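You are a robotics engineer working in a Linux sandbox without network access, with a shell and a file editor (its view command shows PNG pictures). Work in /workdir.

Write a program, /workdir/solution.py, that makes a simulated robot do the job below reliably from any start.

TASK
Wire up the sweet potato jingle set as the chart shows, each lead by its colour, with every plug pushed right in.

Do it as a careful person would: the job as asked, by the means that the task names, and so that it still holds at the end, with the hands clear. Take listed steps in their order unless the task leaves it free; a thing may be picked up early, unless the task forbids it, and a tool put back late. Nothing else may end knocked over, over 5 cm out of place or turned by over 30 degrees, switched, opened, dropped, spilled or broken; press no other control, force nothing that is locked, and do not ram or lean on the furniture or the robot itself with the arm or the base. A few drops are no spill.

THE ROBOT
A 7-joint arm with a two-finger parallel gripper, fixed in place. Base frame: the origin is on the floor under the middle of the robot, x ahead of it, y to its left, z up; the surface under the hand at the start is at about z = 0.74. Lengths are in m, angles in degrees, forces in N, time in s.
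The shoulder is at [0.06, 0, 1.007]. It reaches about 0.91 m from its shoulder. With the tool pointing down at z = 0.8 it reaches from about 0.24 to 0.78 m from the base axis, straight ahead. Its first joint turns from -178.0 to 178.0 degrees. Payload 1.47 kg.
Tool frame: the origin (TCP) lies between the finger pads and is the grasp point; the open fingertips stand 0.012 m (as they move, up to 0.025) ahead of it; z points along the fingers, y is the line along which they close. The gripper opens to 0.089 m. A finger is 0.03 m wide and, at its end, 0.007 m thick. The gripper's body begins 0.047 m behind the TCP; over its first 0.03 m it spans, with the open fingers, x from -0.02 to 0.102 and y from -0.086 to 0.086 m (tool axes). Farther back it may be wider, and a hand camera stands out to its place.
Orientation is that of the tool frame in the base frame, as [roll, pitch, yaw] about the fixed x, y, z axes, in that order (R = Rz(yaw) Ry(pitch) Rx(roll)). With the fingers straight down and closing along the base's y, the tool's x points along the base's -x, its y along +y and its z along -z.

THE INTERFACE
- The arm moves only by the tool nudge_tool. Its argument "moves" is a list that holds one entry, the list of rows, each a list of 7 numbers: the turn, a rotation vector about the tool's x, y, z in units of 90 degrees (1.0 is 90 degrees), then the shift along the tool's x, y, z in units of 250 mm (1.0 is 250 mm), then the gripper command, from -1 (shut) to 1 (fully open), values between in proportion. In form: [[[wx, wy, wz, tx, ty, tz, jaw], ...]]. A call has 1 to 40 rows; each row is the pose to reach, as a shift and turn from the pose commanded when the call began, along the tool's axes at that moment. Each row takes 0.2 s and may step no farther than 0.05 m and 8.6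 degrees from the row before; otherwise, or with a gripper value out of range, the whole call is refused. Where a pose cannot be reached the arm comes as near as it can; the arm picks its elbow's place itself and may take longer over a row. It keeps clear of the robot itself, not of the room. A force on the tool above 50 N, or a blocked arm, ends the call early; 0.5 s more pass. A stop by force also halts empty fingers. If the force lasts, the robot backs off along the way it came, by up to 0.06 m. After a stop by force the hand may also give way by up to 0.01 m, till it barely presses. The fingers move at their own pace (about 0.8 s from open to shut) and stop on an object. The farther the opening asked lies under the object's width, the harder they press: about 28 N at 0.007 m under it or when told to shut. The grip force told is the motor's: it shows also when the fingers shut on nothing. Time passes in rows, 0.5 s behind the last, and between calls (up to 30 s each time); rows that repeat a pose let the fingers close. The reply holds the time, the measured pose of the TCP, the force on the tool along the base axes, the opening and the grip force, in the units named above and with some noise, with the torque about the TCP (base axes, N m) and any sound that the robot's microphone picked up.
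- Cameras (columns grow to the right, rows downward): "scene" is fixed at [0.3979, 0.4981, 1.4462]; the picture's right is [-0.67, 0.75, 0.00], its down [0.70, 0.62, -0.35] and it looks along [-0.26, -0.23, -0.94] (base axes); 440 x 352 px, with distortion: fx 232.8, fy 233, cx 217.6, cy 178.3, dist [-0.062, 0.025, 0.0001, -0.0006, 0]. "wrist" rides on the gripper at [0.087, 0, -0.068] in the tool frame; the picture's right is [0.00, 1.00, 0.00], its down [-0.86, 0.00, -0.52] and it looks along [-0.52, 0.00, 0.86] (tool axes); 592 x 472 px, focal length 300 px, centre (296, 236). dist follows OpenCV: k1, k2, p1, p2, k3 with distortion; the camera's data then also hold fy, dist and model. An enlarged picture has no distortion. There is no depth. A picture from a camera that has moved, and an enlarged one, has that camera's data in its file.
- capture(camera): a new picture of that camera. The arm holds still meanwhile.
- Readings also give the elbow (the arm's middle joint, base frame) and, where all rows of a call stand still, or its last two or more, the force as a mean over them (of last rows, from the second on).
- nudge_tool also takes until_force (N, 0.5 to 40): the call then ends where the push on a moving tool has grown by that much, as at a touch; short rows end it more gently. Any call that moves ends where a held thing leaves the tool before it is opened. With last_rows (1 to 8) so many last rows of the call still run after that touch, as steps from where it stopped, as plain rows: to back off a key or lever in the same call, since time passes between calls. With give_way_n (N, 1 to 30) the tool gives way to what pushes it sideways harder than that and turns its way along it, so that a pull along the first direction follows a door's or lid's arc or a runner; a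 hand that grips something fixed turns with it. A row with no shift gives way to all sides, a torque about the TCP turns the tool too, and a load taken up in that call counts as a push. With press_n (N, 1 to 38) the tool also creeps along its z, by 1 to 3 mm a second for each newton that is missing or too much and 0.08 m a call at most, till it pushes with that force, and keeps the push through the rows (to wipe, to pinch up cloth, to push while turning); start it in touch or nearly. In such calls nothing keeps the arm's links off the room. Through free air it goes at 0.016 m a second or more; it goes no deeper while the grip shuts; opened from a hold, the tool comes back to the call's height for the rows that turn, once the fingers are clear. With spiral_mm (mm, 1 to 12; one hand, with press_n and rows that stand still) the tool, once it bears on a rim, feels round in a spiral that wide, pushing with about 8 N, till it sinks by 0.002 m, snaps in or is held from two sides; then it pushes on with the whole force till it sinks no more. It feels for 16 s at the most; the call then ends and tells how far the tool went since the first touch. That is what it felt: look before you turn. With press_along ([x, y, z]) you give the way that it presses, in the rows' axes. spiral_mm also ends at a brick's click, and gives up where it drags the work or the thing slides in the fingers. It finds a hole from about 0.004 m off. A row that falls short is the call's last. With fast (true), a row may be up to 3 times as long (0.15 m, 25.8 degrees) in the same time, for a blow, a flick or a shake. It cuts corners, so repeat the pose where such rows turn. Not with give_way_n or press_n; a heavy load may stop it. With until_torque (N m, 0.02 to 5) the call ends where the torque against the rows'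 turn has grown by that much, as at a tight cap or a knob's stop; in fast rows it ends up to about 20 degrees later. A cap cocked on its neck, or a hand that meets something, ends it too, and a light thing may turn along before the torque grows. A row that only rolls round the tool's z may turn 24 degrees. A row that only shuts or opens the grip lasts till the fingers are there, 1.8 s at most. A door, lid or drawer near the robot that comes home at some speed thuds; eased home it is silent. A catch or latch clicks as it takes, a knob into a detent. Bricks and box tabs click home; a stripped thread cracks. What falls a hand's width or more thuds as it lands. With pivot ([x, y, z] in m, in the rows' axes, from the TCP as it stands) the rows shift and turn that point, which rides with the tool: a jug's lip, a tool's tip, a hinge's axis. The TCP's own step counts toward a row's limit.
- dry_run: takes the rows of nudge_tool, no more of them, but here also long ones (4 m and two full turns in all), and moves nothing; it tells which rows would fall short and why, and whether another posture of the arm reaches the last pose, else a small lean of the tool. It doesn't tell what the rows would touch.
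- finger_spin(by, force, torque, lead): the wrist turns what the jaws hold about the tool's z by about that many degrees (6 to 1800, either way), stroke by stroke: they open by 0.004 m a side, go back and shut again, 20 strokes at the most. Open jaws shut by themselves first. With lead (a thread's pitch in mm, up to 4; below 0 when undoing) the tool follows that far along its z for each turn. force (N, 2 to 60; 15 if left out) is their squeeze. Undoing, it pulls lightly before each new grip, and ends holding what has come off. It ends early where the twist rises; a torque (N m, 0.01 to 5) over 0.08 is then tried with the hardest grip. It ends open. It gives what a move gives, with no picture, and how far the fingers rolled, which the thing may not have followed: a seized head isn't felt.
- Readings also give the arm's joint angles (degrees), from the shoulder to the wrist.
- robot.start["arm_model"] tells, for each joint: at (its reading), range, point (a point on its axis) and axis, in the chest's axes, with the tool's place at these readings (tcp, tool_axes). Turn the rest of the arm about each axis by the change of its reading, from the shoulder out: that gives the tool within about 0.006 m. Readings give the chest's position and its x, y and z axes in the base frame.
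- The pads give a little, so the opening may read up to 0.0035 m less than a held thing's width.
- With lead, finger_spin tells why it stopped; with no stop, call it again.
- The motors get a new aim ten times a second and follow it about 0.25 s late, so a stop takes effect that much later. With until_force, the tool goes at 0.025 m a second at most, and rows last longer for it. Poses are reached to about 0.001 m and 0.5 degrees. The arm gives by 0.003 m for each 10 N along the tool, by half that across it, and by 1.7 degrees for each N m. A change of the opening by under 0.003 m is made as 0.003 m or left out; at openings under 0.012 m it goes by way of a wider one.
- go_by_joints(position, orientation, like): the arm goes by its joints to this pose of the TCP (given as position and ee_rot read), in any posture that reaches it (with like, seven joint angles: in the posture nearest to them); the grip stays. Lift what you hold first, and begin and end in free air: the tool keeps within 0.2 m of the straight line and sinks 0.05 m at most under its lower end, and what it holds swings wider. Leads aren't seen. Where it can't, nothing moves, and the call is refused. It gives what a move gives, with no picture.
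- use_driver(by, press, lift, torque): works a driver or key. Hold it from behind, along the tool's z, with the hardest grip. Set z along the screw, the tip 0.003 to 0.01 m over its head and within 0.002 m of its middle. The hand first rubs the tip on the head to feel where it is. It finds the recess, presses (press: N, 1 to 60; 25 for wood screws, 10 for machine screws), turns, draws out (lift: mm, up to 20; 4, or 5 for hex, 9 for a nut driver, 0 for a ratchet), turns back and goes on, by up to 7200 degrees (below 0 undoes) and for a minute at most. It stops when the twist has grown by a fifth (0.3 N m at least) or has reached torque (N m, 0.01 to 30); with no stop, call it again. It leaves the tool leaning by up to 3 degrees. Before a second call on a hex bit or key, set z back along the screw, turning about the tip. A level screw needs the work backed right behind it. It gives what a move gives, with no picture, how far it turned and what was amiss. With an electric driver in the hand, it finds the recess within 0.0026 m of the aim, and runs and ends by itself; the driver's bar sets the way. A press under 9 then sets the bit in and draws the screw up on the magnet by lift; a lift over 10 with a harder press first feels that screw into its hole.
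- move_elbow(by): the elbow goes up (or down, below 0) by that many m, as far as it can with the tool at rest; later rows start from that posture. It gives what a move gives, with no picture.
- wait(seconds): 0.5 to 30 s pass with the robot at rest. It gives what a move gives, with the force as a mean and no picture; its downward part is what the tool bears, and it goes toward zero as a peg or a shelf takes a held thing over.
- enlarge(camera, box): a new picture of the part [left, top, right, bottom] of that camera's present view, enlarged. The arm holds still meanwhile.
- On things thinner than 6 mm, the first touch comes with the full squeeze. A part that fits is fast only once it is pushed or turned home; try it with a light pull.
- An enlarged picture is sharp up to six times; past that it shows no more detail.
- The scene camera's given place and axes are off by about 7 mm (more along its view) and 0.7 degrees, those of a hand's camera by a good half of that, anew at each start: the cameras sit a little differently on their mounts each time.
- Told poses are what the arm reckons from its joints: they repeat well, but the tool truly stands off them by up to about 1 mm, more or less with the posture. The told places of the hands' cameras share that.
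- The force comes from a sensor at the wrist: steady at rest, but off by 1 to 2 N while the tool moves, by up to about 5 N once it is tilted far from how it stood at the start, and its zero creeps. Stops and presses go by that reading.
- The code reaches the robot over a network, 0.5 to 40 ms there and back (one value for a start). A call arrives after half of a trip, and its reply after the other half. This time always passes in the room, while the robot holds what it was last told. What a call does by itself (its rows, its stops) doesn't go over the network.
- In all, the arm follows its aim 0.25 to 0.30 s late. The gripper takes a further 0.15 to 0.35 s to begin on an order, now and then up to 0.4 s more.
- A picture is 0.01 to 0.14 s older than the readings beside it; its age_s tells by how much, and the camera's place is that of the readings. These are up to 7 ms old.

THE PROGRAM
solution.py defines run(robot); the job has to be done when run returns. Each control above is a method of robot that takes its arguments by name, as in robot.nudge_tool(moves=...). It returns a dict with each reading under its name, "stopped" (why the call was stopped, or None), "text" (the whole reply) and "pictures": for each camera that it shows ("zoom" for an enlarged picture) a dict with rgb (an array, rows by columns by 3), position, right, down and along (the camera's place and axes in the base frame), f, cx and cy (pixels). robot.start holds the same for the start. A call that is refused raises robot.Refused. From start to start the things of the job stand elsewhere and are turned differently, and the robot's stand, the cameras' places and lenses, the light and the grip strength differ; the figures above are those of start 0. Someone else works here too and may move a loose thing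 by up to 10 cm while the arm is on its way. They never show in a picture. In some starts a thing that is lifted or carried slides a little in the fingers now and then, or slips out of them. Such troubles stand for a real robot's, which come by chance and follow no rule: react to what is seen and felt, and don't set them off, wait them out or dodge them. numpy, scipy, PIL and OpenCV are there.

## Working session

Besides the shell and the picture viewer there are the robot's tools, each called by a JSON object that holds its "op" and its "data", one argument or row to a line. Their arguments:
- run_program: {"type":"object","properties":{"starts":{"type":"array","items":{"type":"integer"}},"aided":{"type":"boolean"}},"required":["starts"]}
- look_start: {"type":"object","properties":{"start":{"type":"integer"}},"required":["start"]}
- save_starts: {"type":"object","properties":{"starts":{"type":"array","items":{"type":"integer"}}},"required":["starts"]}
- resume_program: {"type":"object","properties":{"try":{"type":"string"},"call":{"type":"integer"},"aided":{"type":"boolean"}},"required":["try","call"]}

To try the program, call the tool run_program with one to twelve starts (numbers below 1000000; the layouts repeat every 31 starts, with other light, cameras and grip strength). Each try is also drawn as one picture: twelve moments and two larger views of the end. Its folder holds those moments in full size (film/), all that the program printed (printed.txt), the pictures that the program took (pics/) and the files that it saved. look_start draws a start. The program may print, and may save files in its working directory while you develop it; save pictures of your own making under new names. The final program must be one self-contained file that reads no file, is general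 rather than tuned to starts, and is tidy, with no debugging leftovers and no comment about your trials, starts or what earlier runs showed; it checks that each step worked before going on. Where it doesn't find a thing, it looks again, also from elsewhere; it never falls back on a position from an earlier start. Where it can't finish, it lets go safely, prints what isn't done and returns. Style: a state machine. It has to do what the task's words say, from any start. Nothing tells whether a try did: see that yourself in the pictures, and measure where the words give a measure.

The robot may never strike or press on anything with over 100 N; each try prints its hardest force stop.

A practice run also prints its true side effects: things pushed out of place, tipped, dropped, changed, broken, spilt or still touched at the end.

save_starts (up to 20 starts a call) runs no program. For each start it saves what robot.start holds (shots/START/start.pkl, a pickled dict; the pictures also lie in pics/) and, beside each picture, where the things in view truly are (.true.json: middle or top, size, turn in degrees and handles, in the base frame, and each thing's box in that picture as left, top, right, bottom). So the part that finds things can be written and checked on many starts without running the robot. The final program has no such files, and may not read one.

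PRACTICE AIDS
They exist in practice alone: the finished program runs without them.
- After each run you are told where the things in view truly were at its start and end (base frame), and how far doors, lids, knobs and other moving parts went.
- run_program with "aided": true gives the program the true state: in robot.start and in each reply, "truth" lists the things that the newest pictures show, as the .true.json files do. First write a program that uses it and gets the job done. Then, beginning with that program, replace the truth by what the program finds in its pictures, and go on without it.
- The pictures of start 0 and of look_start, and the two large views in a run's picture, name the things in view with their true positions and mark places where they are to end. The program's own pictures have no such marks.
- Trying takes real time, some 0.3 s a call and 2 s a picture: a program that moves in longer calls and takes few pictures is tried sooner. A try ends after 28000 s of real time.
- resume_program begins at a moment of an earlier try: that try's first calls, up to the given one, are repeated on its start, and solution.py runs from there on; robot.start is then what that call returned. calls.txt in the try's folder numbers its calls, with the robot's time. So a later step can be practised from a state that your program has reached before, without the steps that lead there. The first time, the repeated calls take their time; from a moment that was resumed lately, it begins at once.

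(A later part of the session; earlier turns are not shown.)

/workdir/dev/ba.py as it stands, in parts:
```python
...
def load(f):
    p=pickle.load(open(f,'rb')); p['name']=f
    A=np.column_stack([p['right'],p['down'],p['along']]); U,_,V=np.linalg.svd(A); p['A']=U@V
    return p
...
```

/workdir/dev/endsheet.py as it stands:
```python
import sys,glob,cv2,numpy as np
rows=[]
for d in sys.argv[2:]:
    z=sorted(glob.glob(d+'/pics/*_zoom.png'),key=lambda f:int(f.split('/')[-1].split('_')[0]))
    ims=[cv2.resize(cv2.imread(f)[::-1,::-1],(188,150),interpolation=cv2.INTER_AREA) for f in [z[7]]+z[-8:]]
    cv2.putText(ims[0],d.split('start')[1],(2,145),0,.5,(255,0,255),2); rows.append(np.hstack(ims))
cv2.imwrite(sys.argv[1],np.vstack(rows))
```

View /tmp/m.png

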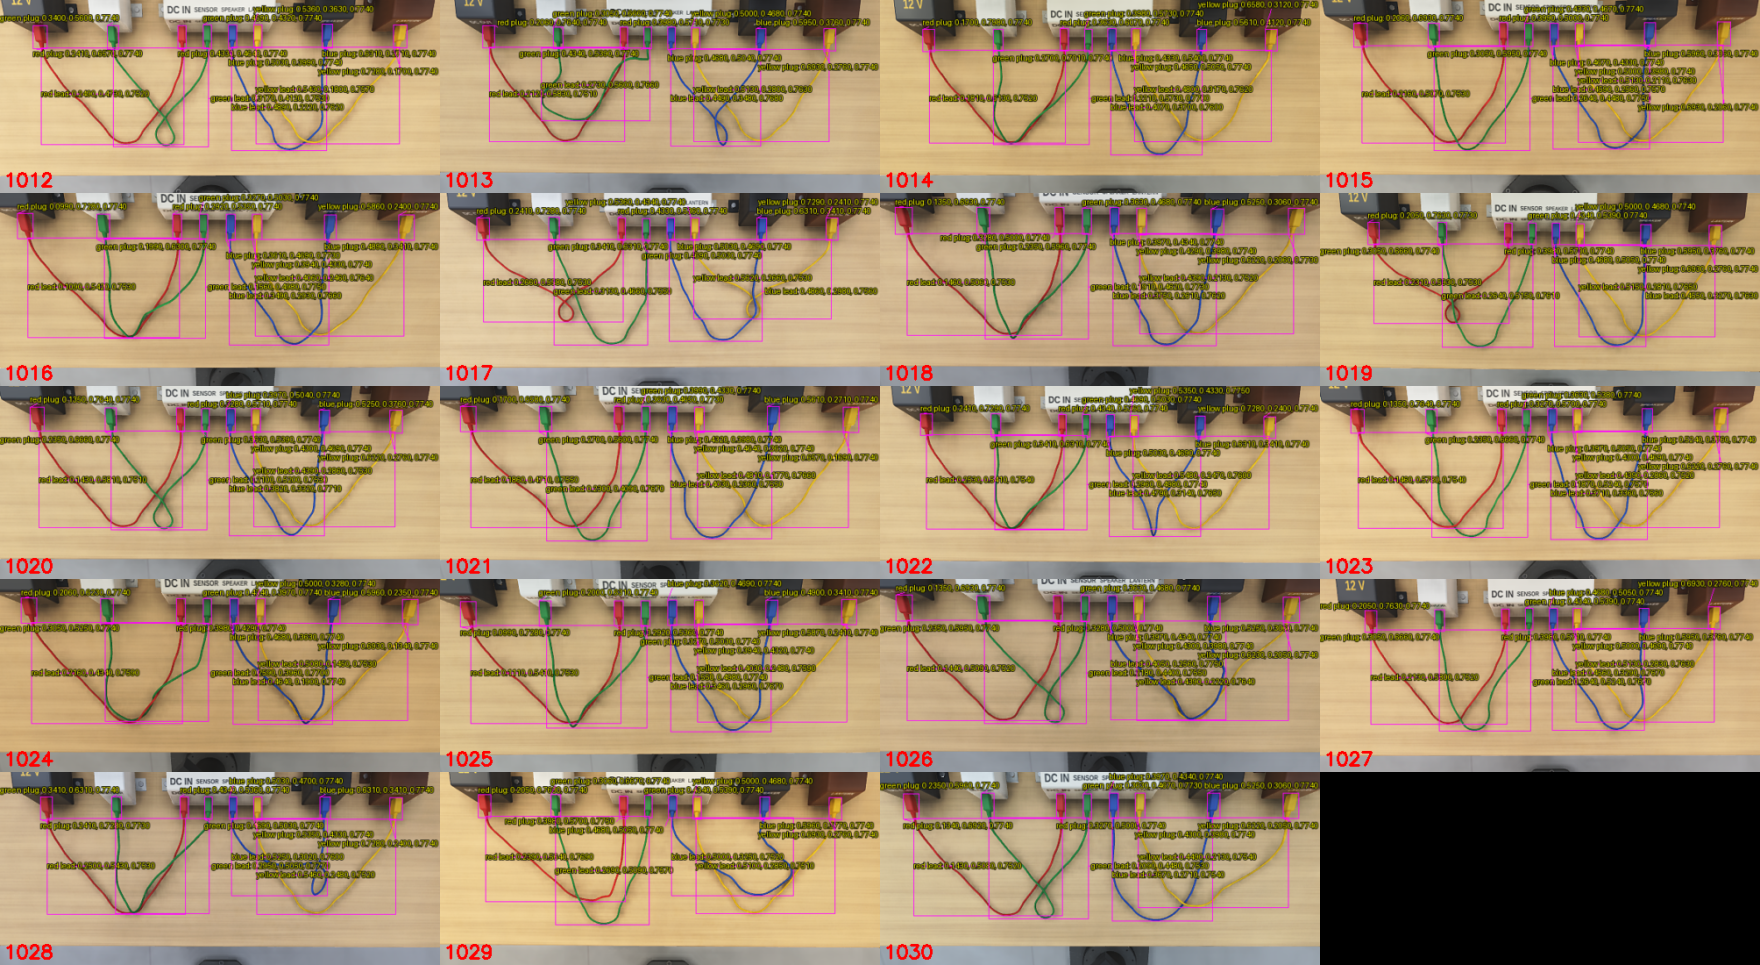

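{"op": "run_program", "data": {
  "starts": [2005,2013,2020,2022,2033,2045,2057,2069,2081,2095]
}}

```text
start 2005: the program ran to its end; ended at 1144 s after 515 calls; force stops 0; side effects: none; picture: runs/041_start2005/film.png
truly, at the start (base frame, m): green lead middle [0.58, 0.382, 0.765]; green plug middle [0.44, 0.399, 0.747], turned 69.0 degrees; green plug middle [0.459, 0.447, 0.747], turned 69.0 degrees; blue lead middle [0.284, 0.64, 0.743]; blue plug middle [0.333, 0.502, 0.747], turned -150.0 degrees; blue plug middle [0.378, 0.528, 0.747], turned -150.0 degrees; yellow lead middle [0.5, 0.253, 0.743]; yellow plug middle [0.358, 0.278, 0.747], turned 70.0 degrees; yellow plug middle [0.376, 0.327, 0.747], turned 70.0 degrees
truly, at the end (base frame, m): red lead middle [0.215, 0.579, 0.75]; red plug middle [0.398, 0.571, 0.773], turned -46.0 degrees; red plug middle [0.205, 0.763, 0.774], turned -44.0 degrees; green lead middle [0.348, 0.513, 0.755]; green plug middle [0.434, 0.539, 0.774], turned 139.0 degrees; green plug middle [0.306, 0.667, 0.774], turned 129.0 degrees; blue lead middle [0.439, 0.345, 0.774]; blue plug middle [0.467, 0.504, 0.774], turned -45.0 degrees; blue plug middle [0.596, 0.377, 0.774], turned 135.0 degrees; yellow lead middle [0.509, 0.285, 0.753]; yellow plug middle [0.5, 0.469, 0.774], turned -45.0 degrees; yellow plug middle [0.692, 0.275, 0.774], turned -46.0 degrees

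start 2013: the program ran to its end; ended at 1105 s after 506 calls; force stops 0; side effects: none; picture: runs/041_start2013/film.png
truly, at the start (base frame, m): red lead middle [0.053, 0.567, 0.745]; green lead middle [0.494, 0.223, 0.744]; green plug middle [0.377, 0.323, 0.747], turned 40.0 degrees; green plug middle [0.434, 0.351, 0.747], turned 42.0 degrees; blue lead middle [0.123, 0.523, 0.743]; yellow lead middle [0.396, 0.264, 0.743]; yellow plug middle [0.255, 0.29, 0.747], turned 70.0 degrees; yellow plug middle [0.271, 0.34, 0.747], turned 71.0 degrees
truly, at the end (base frame, m): red lead middle [0.185, 0.507, 0.758]; red plug middle [0.17, 0.658, 0.774], turned -45.0 degrees; red plug middle [0.363, 0.465, 0.774], turned -100.0 degrees; green lead middle [0.23, 0.408, 0.768]; green plug middle [0.27, 0.56, 0.774], turned -45.0 degrees; green plug middle [0.398, 0.432, 0.774], turned 135.0 degrees; blue lead middle [0.411, 0.23, 0.754]; blue plug middle [0.561, 0.271, 0.774], turned -45.0 degrees; blue plug middle [0.433, 0.399, 0.774], turned -44.0 degrees; yellow lead middle [0.481, 0.177, 0.766]; yellow plug middle [0.465, 0.363, 0.774], turned 136.0 degrees; yellow plug middle [0.658, 0.17, 0.774], turned -45.0 degrees

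start 2020: the program ran to its end; ended at 862 s after 391 calls; force stops 0; side effects: none; picture: runs/041_start2020/film.png
truly, at the start (base frame, m): red lead middle [0.138, 0.495, 0.743]; red plug middle [0.249, 0.402, 0.747], turned -120.0 degrees; red plug middle [0.274, 0.447, 0.747], turned -120.0 degrees; green lead middle [0.593, 0.224, 0.743]; green plug middle [0.485, 0.324, 0.747], turned 37.0 degrees; green plug middle [0.527, 0.355, 0.747], turned 37.0 degrees; blue lead middle [0.38, 0.556, 0.743]; blue plug middle [0.419, 0.43, 0.747], turned -175.0 degrees; blue plug middle [0.47, 0.435, 0.747], turned -175.0 degrees; yellow lead middle [0.508, 0.164, 0.743]; yellow plug middle [0.399, 0.258, 0.747], turned 39.0 degrees; yellow plug middle [0.44, 0.291, 0.747], turned 39.0 degrees
truly, at the end (base frame, m): red lead middle [0.251, 0.541, 0.753]; red plug middle [0.433, 0.535, 0.774], turned -46.0 degrees; red plug middle [0.24, 0.728, 0.774], turned -44.0 degrees; green lead middle [0.294, 0.505, 0.777]; green plug middle [0.341, 0.631, 0.774], turned -45.0 degrees; green plug middle [0.469, 0.503, 0.774], turned 135.0 degrees; blue lead middle [0.496, 0.291, 0.758]; blue plug middle [0.631, 0.341, 0.774], turned -45.0 degrees; blue plug middle [0.503, 0.469, 0.773], turned -55.0 degrees; yellow lead middle [0.547, 0.246, 0.762]; yellow plug middle [0.535, 0.433, 0.773], turned 136.0 degrees; yellow plug middle [0.728, 0.24, 0.774], turned -46.0 degrees

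start 2022: the program ran to its end; ended at 961 s after 448 calls; force stops 0; side effects: none; picture: runs/041_start2022/film.png
truly, at the start (base frame, m): red lead middle [0.147, 0.447, 0.743]; red plug middle [0.175, 0.305, 0.747], turned -159.0 degrees; red plug middle [0.223, 0.324, 0.747], turned -159.0 degrees; green lead middle [0.462, 0.172, 0.743]; green plug middle [0.371, 0.287, 0.747], turned 28.0 degrees; green plug middle [0.417, 0.312, 0.747], turned 28.0 degrees; blue lead middle [0.257, 0.598, 0.764]; blue plug middle [0.255, 0.459, 0.747], turned -172.0 degrees; blue plug middle [0.307, 0.466, 0.747], turned -172.0 degrees; yellow lead middle [0.389, 0.218, 0.744]; yellow plug middle [0.29, 0.285, 0.747], turned 78.0 degrees; yellow plug middle [0.301, 0.336, 0.747], turned 78.0 degrees
truly, at the end (base frame, m): red lead middle [0.17, 0.491, 0.764]; red plug middle [0.328, 0.5, 0.774], turned -45.0 degrees; red plug middle [0.135, 0.692, 0.774], turned -42.0 degrees; green lead middle [0.212, 0.443, 0.757]; green plug middle [0.363, 0.468, 0.774], turned -45.0 degrees; green plug middle [0.236, 0.596, 0.774], turned -44.0 degrees; blue lead middle [0.43, 0.305, 0.759]; blue plug middle [0.397, 0.434, 0.774], turned -45.0 degrees; blue plug middle [0.525, 0.305, 0.774], turned -45.0 degrees; yellow lead middle [0.431, 0.234, 0.751]; yellow plug middle [0.43, 0.399, 0.774], turned -45.0 degrees; yellow plug middle [0.623, 0.206, 0.774], turned -45.0 degrees

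start 2033: the program ran to its end; ended at 1046 s after 483 calls; force stops 0; side effects: none; picture: runs/041_start2033/film.png
truly, at the start (base frame, m): red lead middle [0.049, 0.506, 0.743]; red plug middle [0.123, 0.381, 0.747], turned -139.0 degrees; red plug middle [0.162, 0.415, 0.747], turned -139.0 degrees; green lead middle [0.373, 0.377, 0.743]; green plug middle [0.247, 0.442, 0.747], turned 62.0 degrees; green plug middle [0.271, 0.487, 0.747], turned 62.0 degrees; blue lead middle [0.122, 0.667, 0.743]; blue plug middle [0.166, 0.536, 0.747], turned -165.0 degrees; blue plug middle [0.216, 0.549, 0.747], turned -165.0 degrees; yellow lead middle [0.314, 0.185, 0.743]; yellow plug middle [0.204, 0.278, 0.747], turned 39.0 degrees; yellow plug middle [0.244, 0.311, 0.747], turned 39.0 degrees
truly, at the end (base frame, m): red lead middle [0.073, 0.581, 0.766]; red plug middle [0.256, 0.57, 0.774], turned -45.0 degrees; red plug middle [0.064, 0.764, 0.773], turned -45.0 degrees; green lead middle [0.13, 0.514, 0.77]; green plug middle [0.164, 0.666, 0.774], turned -45.0 degrees; green plug middle [0.293, 0.539, 0.774], turned 135.0 degrees; blue lead middle [0.31, 0.331, 0.754]; blue plug middle [0.454, 0.377, 0.774], turned -45.0 degrees; blue plug middle [0.326, 0.505, 0.773], turned -45.0 degrees; yellow lead middle [0.375, 0.282, 0.766]; yellow plug middle [0.359, 0.469, 0.774], turned 135.0 degrees; yellow plug middle [0.552, 0.276, 0.774], turned -45.0 degrees

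start 2045: the program ran to its end; ended at 996 s after 446 calls; force stops 0; side effects: none; picture: runs/041_start2045/film.png
truly, at the start (base frame, m): red lead middle [0.099, 0.515, 0.743]; red plug middle [0.219, 0.434, 0.747], turned -114.0 degrees; red plug middle [0.24, 0.482, 0.747], turned -114.0 degrees; green lead middle [0.589, 0.186, 0.743]; green plug middle [0.501, 0.304, 0.747], turned 26.0 degrees; green plug middle [0.548, 0.327, 0.747], turned 26.0 degrees; blue lead middle [0.311, 0.513, 0.743]; blue plug middle [0.424, 0.415, 0.747], turned -112.0 degrees; blue plug middle [0.443, 0.464, 0.747], turned -112.0 degrees; yellow lead middle [0.426, 0.28, 0.743]; yellow plug middle [0.296, 0.343, 0.747], turned 54.0 degrees; yellow plug middle [0.327, 0.385, 0.747], turned 54.0 degrees
truly, at the end (base frame, m): red lead middle [0.253, 0.541, 0.754]; red plug middle [0.434, 0.536, 0.774], turned -46.0 degrees; red plug middle [0.241, 0.729, 0.774], turned -44.0 degrees; green lead middle [0.295, 0.498, 0.774]; green plug middle [0.341, 0.631, 0.774], turned -45.0 degrees; green plug middle [0.469, 0.503, 0.774], turned 135.0 degrees; blue lead middle [0.472, 0.307, 0.755]; blue plug middle [0.631, 0.341, 0.774], turned -45.0 degrees; blue plug middle [0.503, 0.469, 0.774], turned -47.0 degrees; yellow lead middle [0.55, 0.246, 0.762]; yellow plug middle [0.536, 0.434, 0.774], turned 135.0 degrees; yellow plug middle [0.728, 0.24, 0.774], turned -45.0 degrees

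start 2057: the program ran to its end; ended at 945 s after 432 calls; force stops 0; side effects: none; picture: runs/041_start2057/film.png
truly, at the start (base frame, m): red lead middle [0.263, 0.42, 0.743]; red plug middle [0.369, 0.37, 0.747], turned -136.0 degrees; red plug middle [0.407, 0.405, 0.747], turned -136.0 degrees; green lead middle [0.508, 0.189, 0.743]; green plug middle [0.421, 0.308, 0.747], turned 26.0 degrees; green plug middle [0.468, 0.33, 0.747], turned 26.0 degrees; blue lead middle [0.237, 0.549, 0.743]; yellow lead middle [0.385, 0.225, 0.743]; yellow plug middle [0.288, 0.332, 0.747], turned 53.0 degrees
truly, at the end (base frame, m): red lead middle [0.243, 0.5, 0.753]; red plug middle [0.398, 0.5, 0.775], turned -45.0 degrees; red plug middle [0.205, 0.692, 0.774], turned -45.0 degrees; green lead middle [0.261, 0.464, 0.775]; green plug middle [0.306, 0.596, 0.774], turned -45.0 degrees; green plug middle [0.434, 0.468, 0.774], turned 135.0 degrees; blue lead middle [0.428, 0.283, 0.762]; blue plug middle [0.468, 0.434, 0.773], turned 126.0 degrees; blue plug middle [0.595, 0.306, 0.774], turned 135.0 degrees; yellow lead middle [0.508, 0.215, 0.752]; yellow plug middle [0.5, 0.398, 0.774], turned -44.0 degrees; yellow plug middle [0.693, 0.205, 0.774], turned -46.0 degrees

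start 2069: the program ran to its end; ended at 870 s after 395 calls; force stops 0; side effects: none; picture: runs/041_start2069/film.png
truly, at the start (base frame, m): red lead middle [0.077, 0.497, 0.743]; red plug middle [0.205, 0.429, 0.747], turned -108.0 degrees; red plug middle [0.221, 0.478, 0.747], turned -108.0 degrees; green lead middle [0.647, 0.209, 0.743]; green plug middle [0.522, 0.287, 0.747], turned 48.0 degrees; green plug middle [0.557, 0.325, 0.747], turned 48.0 degrees; blue lead middle [0.245, 0.621, 0.743]; blue plug middle [0.294, 0.493, 0.747], turned -165.0 degrees; blue plug middle [0.344, 0.507, 0.747], turned -165.0 degrees; yellow lead middle [0.576, 0.131, 0.743]; yellow plug middle [0.436, 0.167, 0.747], turned 65.0 degrees; yellow plug middle [0.458, 0.214, 0.747], turned 65.0 degrees
truly, at the end (base frame, m): red lead middle [0.215, 0.508, 0.752]; red plug middle [0.398, 0.5, 0.773], turned -45.0 degrees; red plug middle [0.206, 0.693, 0.774], turned -45.0 degrees; green lead middle [0.264, 0.448, 0.774]; green plug middle [0.306, 0.596, 0.774], turned -45.0 degrees; green plug middle [0.433, 0.468, 0.774], turned 135.0 degrees; blue lead middle [0.46, 0.256, 0.753]; blue plug middle [0.596, 0.306, 0.774], turned -45.0 degrees; blue plug middle [0.467, 0.433, 0.774], turned -45.0 degrees; yellow lead middle [0.512, 0.212, 0.764]; yellow plug middle [0.5, 0.398, 0.774], turned 136.0 degrees; yellow plug middle [0.693, 0.206, 0.774], turned -46.0 degrees

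start 2081: the program ran to its end; ended at 842 s after 400 calls; force stops 0; side effects: none; picture: runs/041_start2081/film.png
truly, at the start (base frame, m): red lead middle [0.148, 0.589, 0.743]; red plug middle [0.192, 0.451, 0.747], turned -152.0 degrees; red plug middle [0.238, 0.476, 0.747], turned -152.0 degrees; green lead middle [0.608, 0.268, 0.743]; green plug middle [0.476, 0.333, 0.747], turned 54.0 degrees; green plug middle [0.506, 0.375, 0.747], turned 54.0 degrees; blue lead middle [0.322, 0.585, 0.743]; blue plug middle [0.384, 0.457, 0.747], turned -153.0 degrees; blue plug middle [0.43, 0.481, 0.747], turned -153.0 degrees; yellow lead middle [0.486, 0.268, 0.743]; yellow plug middle [0.347, 0.309, 0.747], turned 63.0 degrees; yellow plug middle [0.371, 0.356, 0.747], turned 63.0 degrees
truly, at the end (base frame, m): red lead middle [0.213, 0.58, 0.752]; red plug middle [0.398, 0.571, 0.773], turned -46.0 degrees; red plug middle [0.205, 0.763, 0.774], turned -44.0 degrees; green lead middle [0.263, 0.524, 0.767]; green plug middle [0.305, 0.666, 0.774], turned -45.0 degrees; green plug middle [0.434, 0.539, 0.774], turned 135.0 degrees; blue lead middle [0.468, 0.326, 0.771]; blue plug middle [0.596, 0.377, 0.774], turned -45.0 degrees; blue plug middle [0.467, 0.504, 0.774], turned 135.0 degrees; yellow lead middle [0.507, 0.287, 0.751]; yellow plug middle [0.5, 0.469, 0.773], turned -44.0 degrees; yellow plug middle [0.693, 0.276, 0.773], turned -46.0 degrees

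start 2095: the program ran to its end; ended at 1050 s after 461 calls; force stops 0; side effects: none; picture: runs/041_start2095/film.png
truly, at the start (base frame, m): red lead middle [0.049, 0.506, 0.743]; red plug middle [0.123, 0.381, 0.747], turned -139.0 degrees; red plug middle [0.162, 0.415, 0.747], turned -139.0 degrees; green lead middle [0.373, 0.377, 0.743]; green plug middle [0.247, 0.442, 0.747], turned 62.0 degrees; green plug middle [0.271, 0.487, 0.747], turned 62.0 degrees; blue lead middle [0.122, 0.667, 0.743]; blue plug middle [0.166, 0.536, 0.747], turned -165.0 degrees; blue plug middle [0.216, 0.549, 0.747], turned -165.0 degrees; yellow lead middle [0.314, 0.185, 0.743]; yellow plug middle [0.204, 0.278, 0.747], turned 39.0 degrees; yellow plug middle [0.244, 0.311, 0.747], turned 39.0 degrees
truly, at the end (base frame, m): red lead middle [0.071, 0.58, 0.755]; red plug middle [0.257, 0.571, 0.774], turned -46.0 degrees; red plug middle [0.063, 0.763, 0.774], turned -44.0 degrees; green lead middle [0.121, 0.519, 0.752]; green plug middle [0.164, 0.666, 0.774], turned -45.0 degrees; green plug middle [0.292, 0.538, 0.774], turned -45.0 degrees; blue lead middle [0.307, 0.332, 0.756]; blue plug middle [0.454, 0.376, 0.774], turned -45.0 degrees; blue plug middle [0.326, 0.504, 0.774], turned -48.0 degrees; yellow lead middle [0.375, 0.28, 0.767]; yellow plug middle [0.358, 0.468, 0.774], turned 136.0 degrees; yellow plug middle [0.551, 0.276, 0.774], turned -46.0 degrees
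```

```bash
cd /workdir && for d in runs/041_*; do cmp -s solution.py $d/solution.py && s=same || s=DIFF; echo "$d $s printed=$(wc -c < $d/printed.txt) zooms=$(ls $d/pics/*_zoom.png | wc -l) enlarges=$(grep -c enlarge $d/calls.txt)"; done; python3 dev/endsheet.py /tmp/m.png runs/041_*; python3 - <<'EOF'
import glob,json,numpy as np
for d in sorted(glob.glob('/workdir/runs/041_*')):
    z=sorted(glob.glob(d+'/pics/*_zoom.json'),key=lambda f:int(f.split('/')[-1].split('_')[0]))[8:]
    s=''
    for f in z:
        p=json.load(open(f)); h=p['position'][2]; dip=np.degrees(np.arcsin(-p['along'][2]))
        s+='T' if h>1.15 else 't' if h>1.0 else 's' if abs(dip-40)<1.5 and 0.895<h<0.91 else 'g' if h>0.86 else 'H'
    print(d[-4:],s.replace('TT',' '))
EOF
```

```text
runs/041_start2005 same printed=0 zooms=83 enlarges=83
runs/041_start2013 same printed=0 zooms=84 enlarges=84
runs/041_start2020 same printed=0 zooms=64 enlarges=64
runs/041_start2022 same printed=0 zooms=70 enlarges=70
runs/041_start2033 same printed=0 zooms=73 enlarges=73
runs/041_start2045 same printed=0 zooms=73 enlarges=73
runs/041_start2057 same printed=0 zooms=70 enlarges=70
runs/041_start2069 same printed=0 zooms=64 enlarges=64
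runs/041_start2081 same printed=0 zooms=64 enlarges=64
runs/041_start2095 same printed=0 zooms=72 enlarges=72
2005  tgHs tgHs tHHs tgHs tH t g tHHs tggg tggs g tHHs tgHsssssssss
2013  tHHs tgHs tggs tggs tHHs tgHs tH tg g g g g tHHs tgHsssssssss
2020  tgHs tgHs tHHs tgHs tHHs tgHs tHHs tgHsssssssss
2022  t tggs tgHs tHHs tgHs tHHs tgHs g tHHs tgHsssssssss
2033  tHHs tgHs tHHs tgHs tHHs tg HHs tgHs tgHs tgHsssssssss
2045  tgHs tgHs tHHs tggs tHHs tg HHs tgHs tHHs tgHsssssssss
2057  tHHs tgHs tggs tgHs tgHs tgHs t g tHHs tgHsssssssss
2069  tHHs tgHs tggs tgHs tgHs tgHs tHHs tgHsssssssss
2081  tgHs tgHs tHHs tgHs tHHs tgHs tHHs tgHsssssssss
2095  tHHs tgHs tgHs tgHs tHHs t HHs tgHs tgHs tggsssssssss
```

View /tmp/m.png

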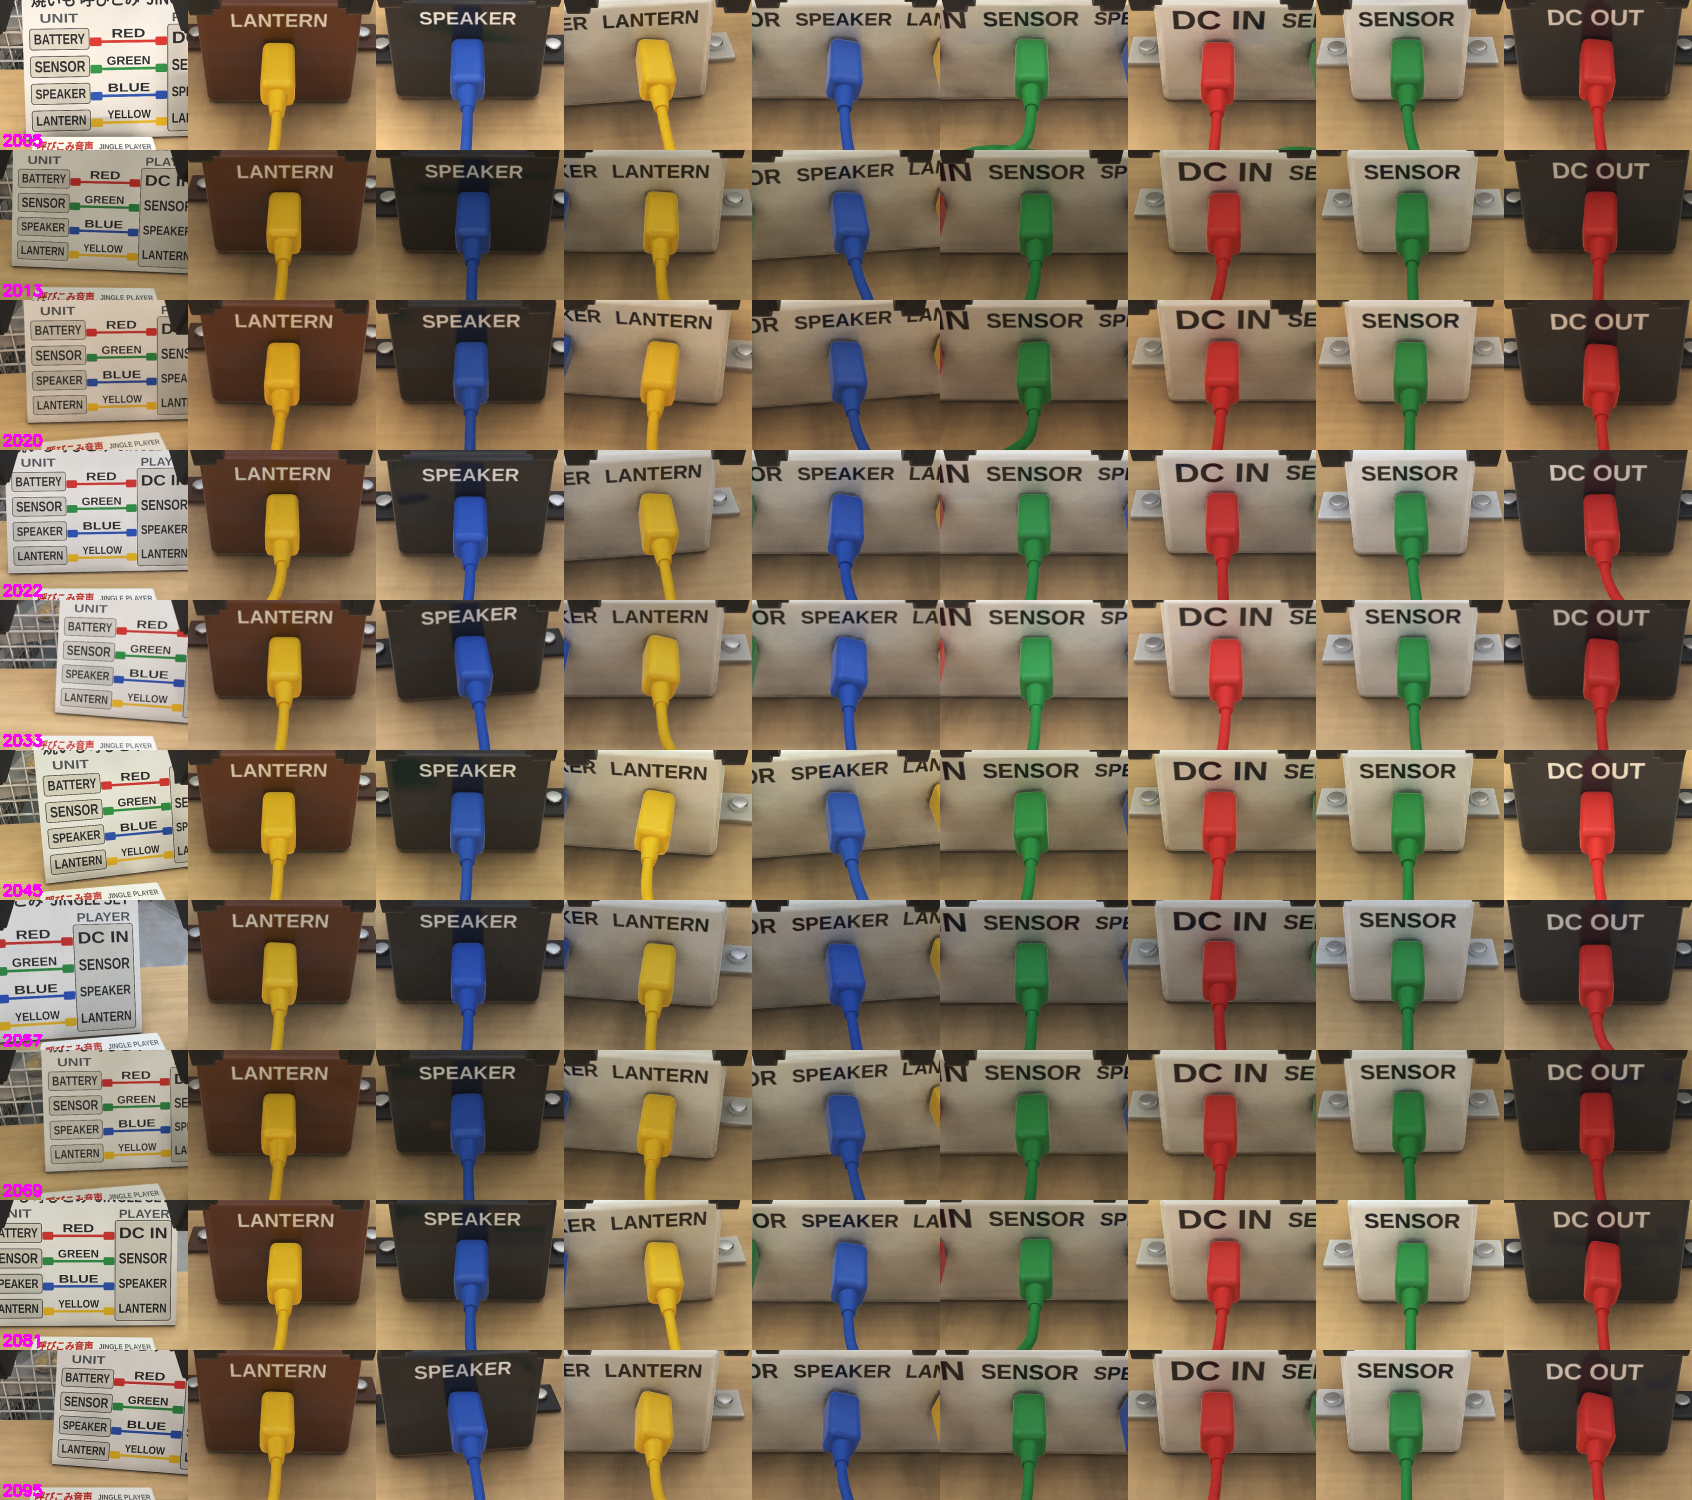

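```bash
cd /workdir && python3 - <<'EOF'
import glob,json,numpy as np,cv2
ims=[]
for d in sorted(glob.glob('/workdir/runs/041_*')):
    z=sorted(glob.glob(d+'/pics/*_zoom.json'),key=lambda f:int(f.split('/')[-1].split('_')[0]))[8:-8]
    groups=[]
    for f in z:
        if json.load(open(f))['position'][2]>1.15:
            if not groups or groups[-1]: groups.append([])
        else: groups[-1].append(f)
    for k,g in enumerate(groups):
        p=json.load(open(g[-1])); seat=abs(np.degrees(np.arcsin(-p['along'][2]))-40)<1.5
        if len(g)==4 and seat: continue
        for f in (g[-2:] if len(g)==4 else g[:1] if seat else g[-1:]):
            im=cv2.resize(cv2.imread(f[:-4]+'png'),(250,200),interpolation=cv2.INTER_AREA)
            cv2.putText(im,'%s #%d'%(d[-4:],k),(2,16),0,.55,(255,0,255),2); ims.append(im)
while len(ims)%6: ims.append(ims[0]*0)
cv2.imwrite('/tmp/m.png',np.vstack([np.hstack(ims[i:i+6]) for i in range(0,len(ims),6)]))
EOF
cmp solution.py runs/041_start2095/solution.py && echo unchanged
```

```text
unchanged
```

View /tmp/m.png

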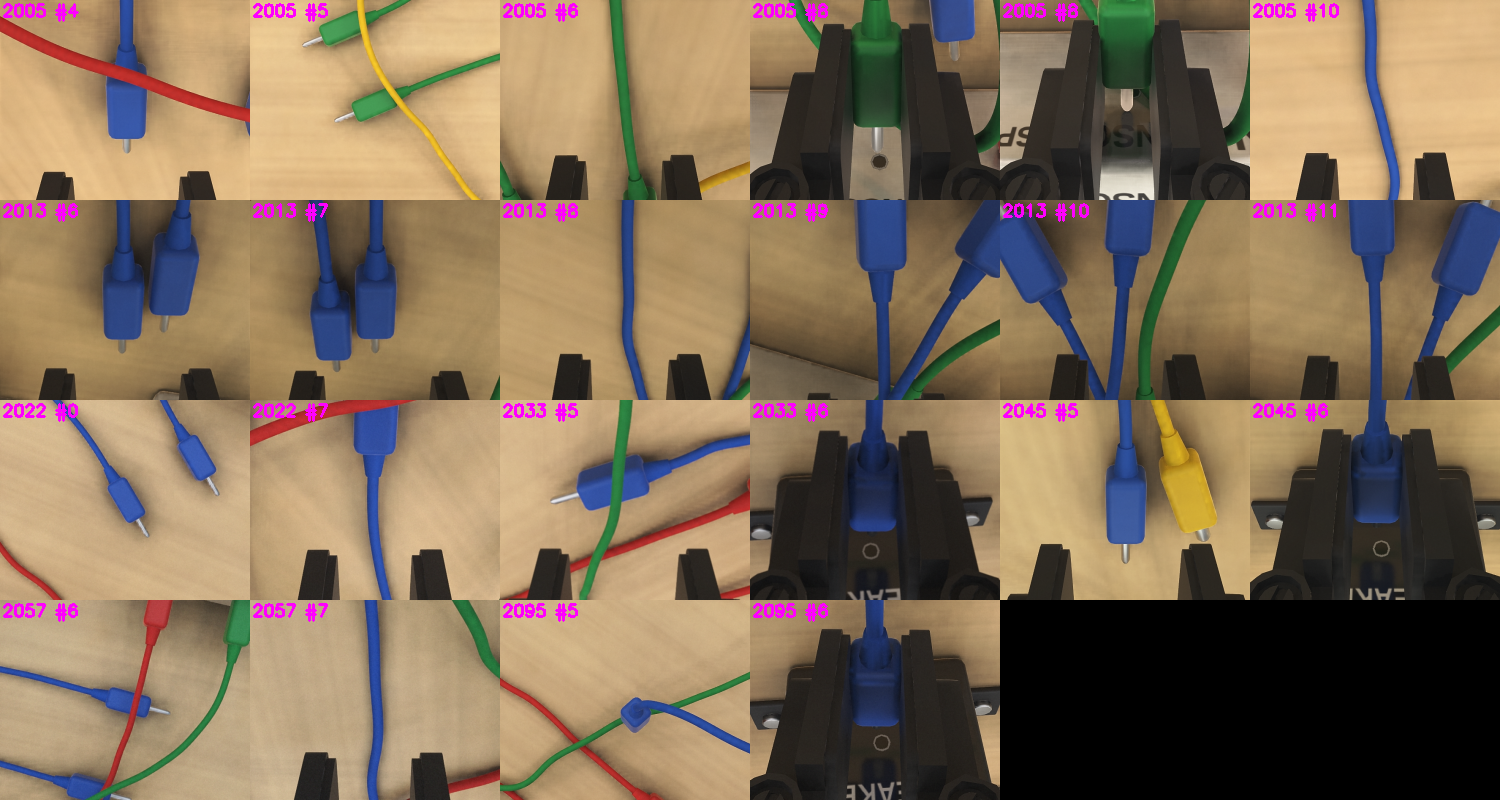

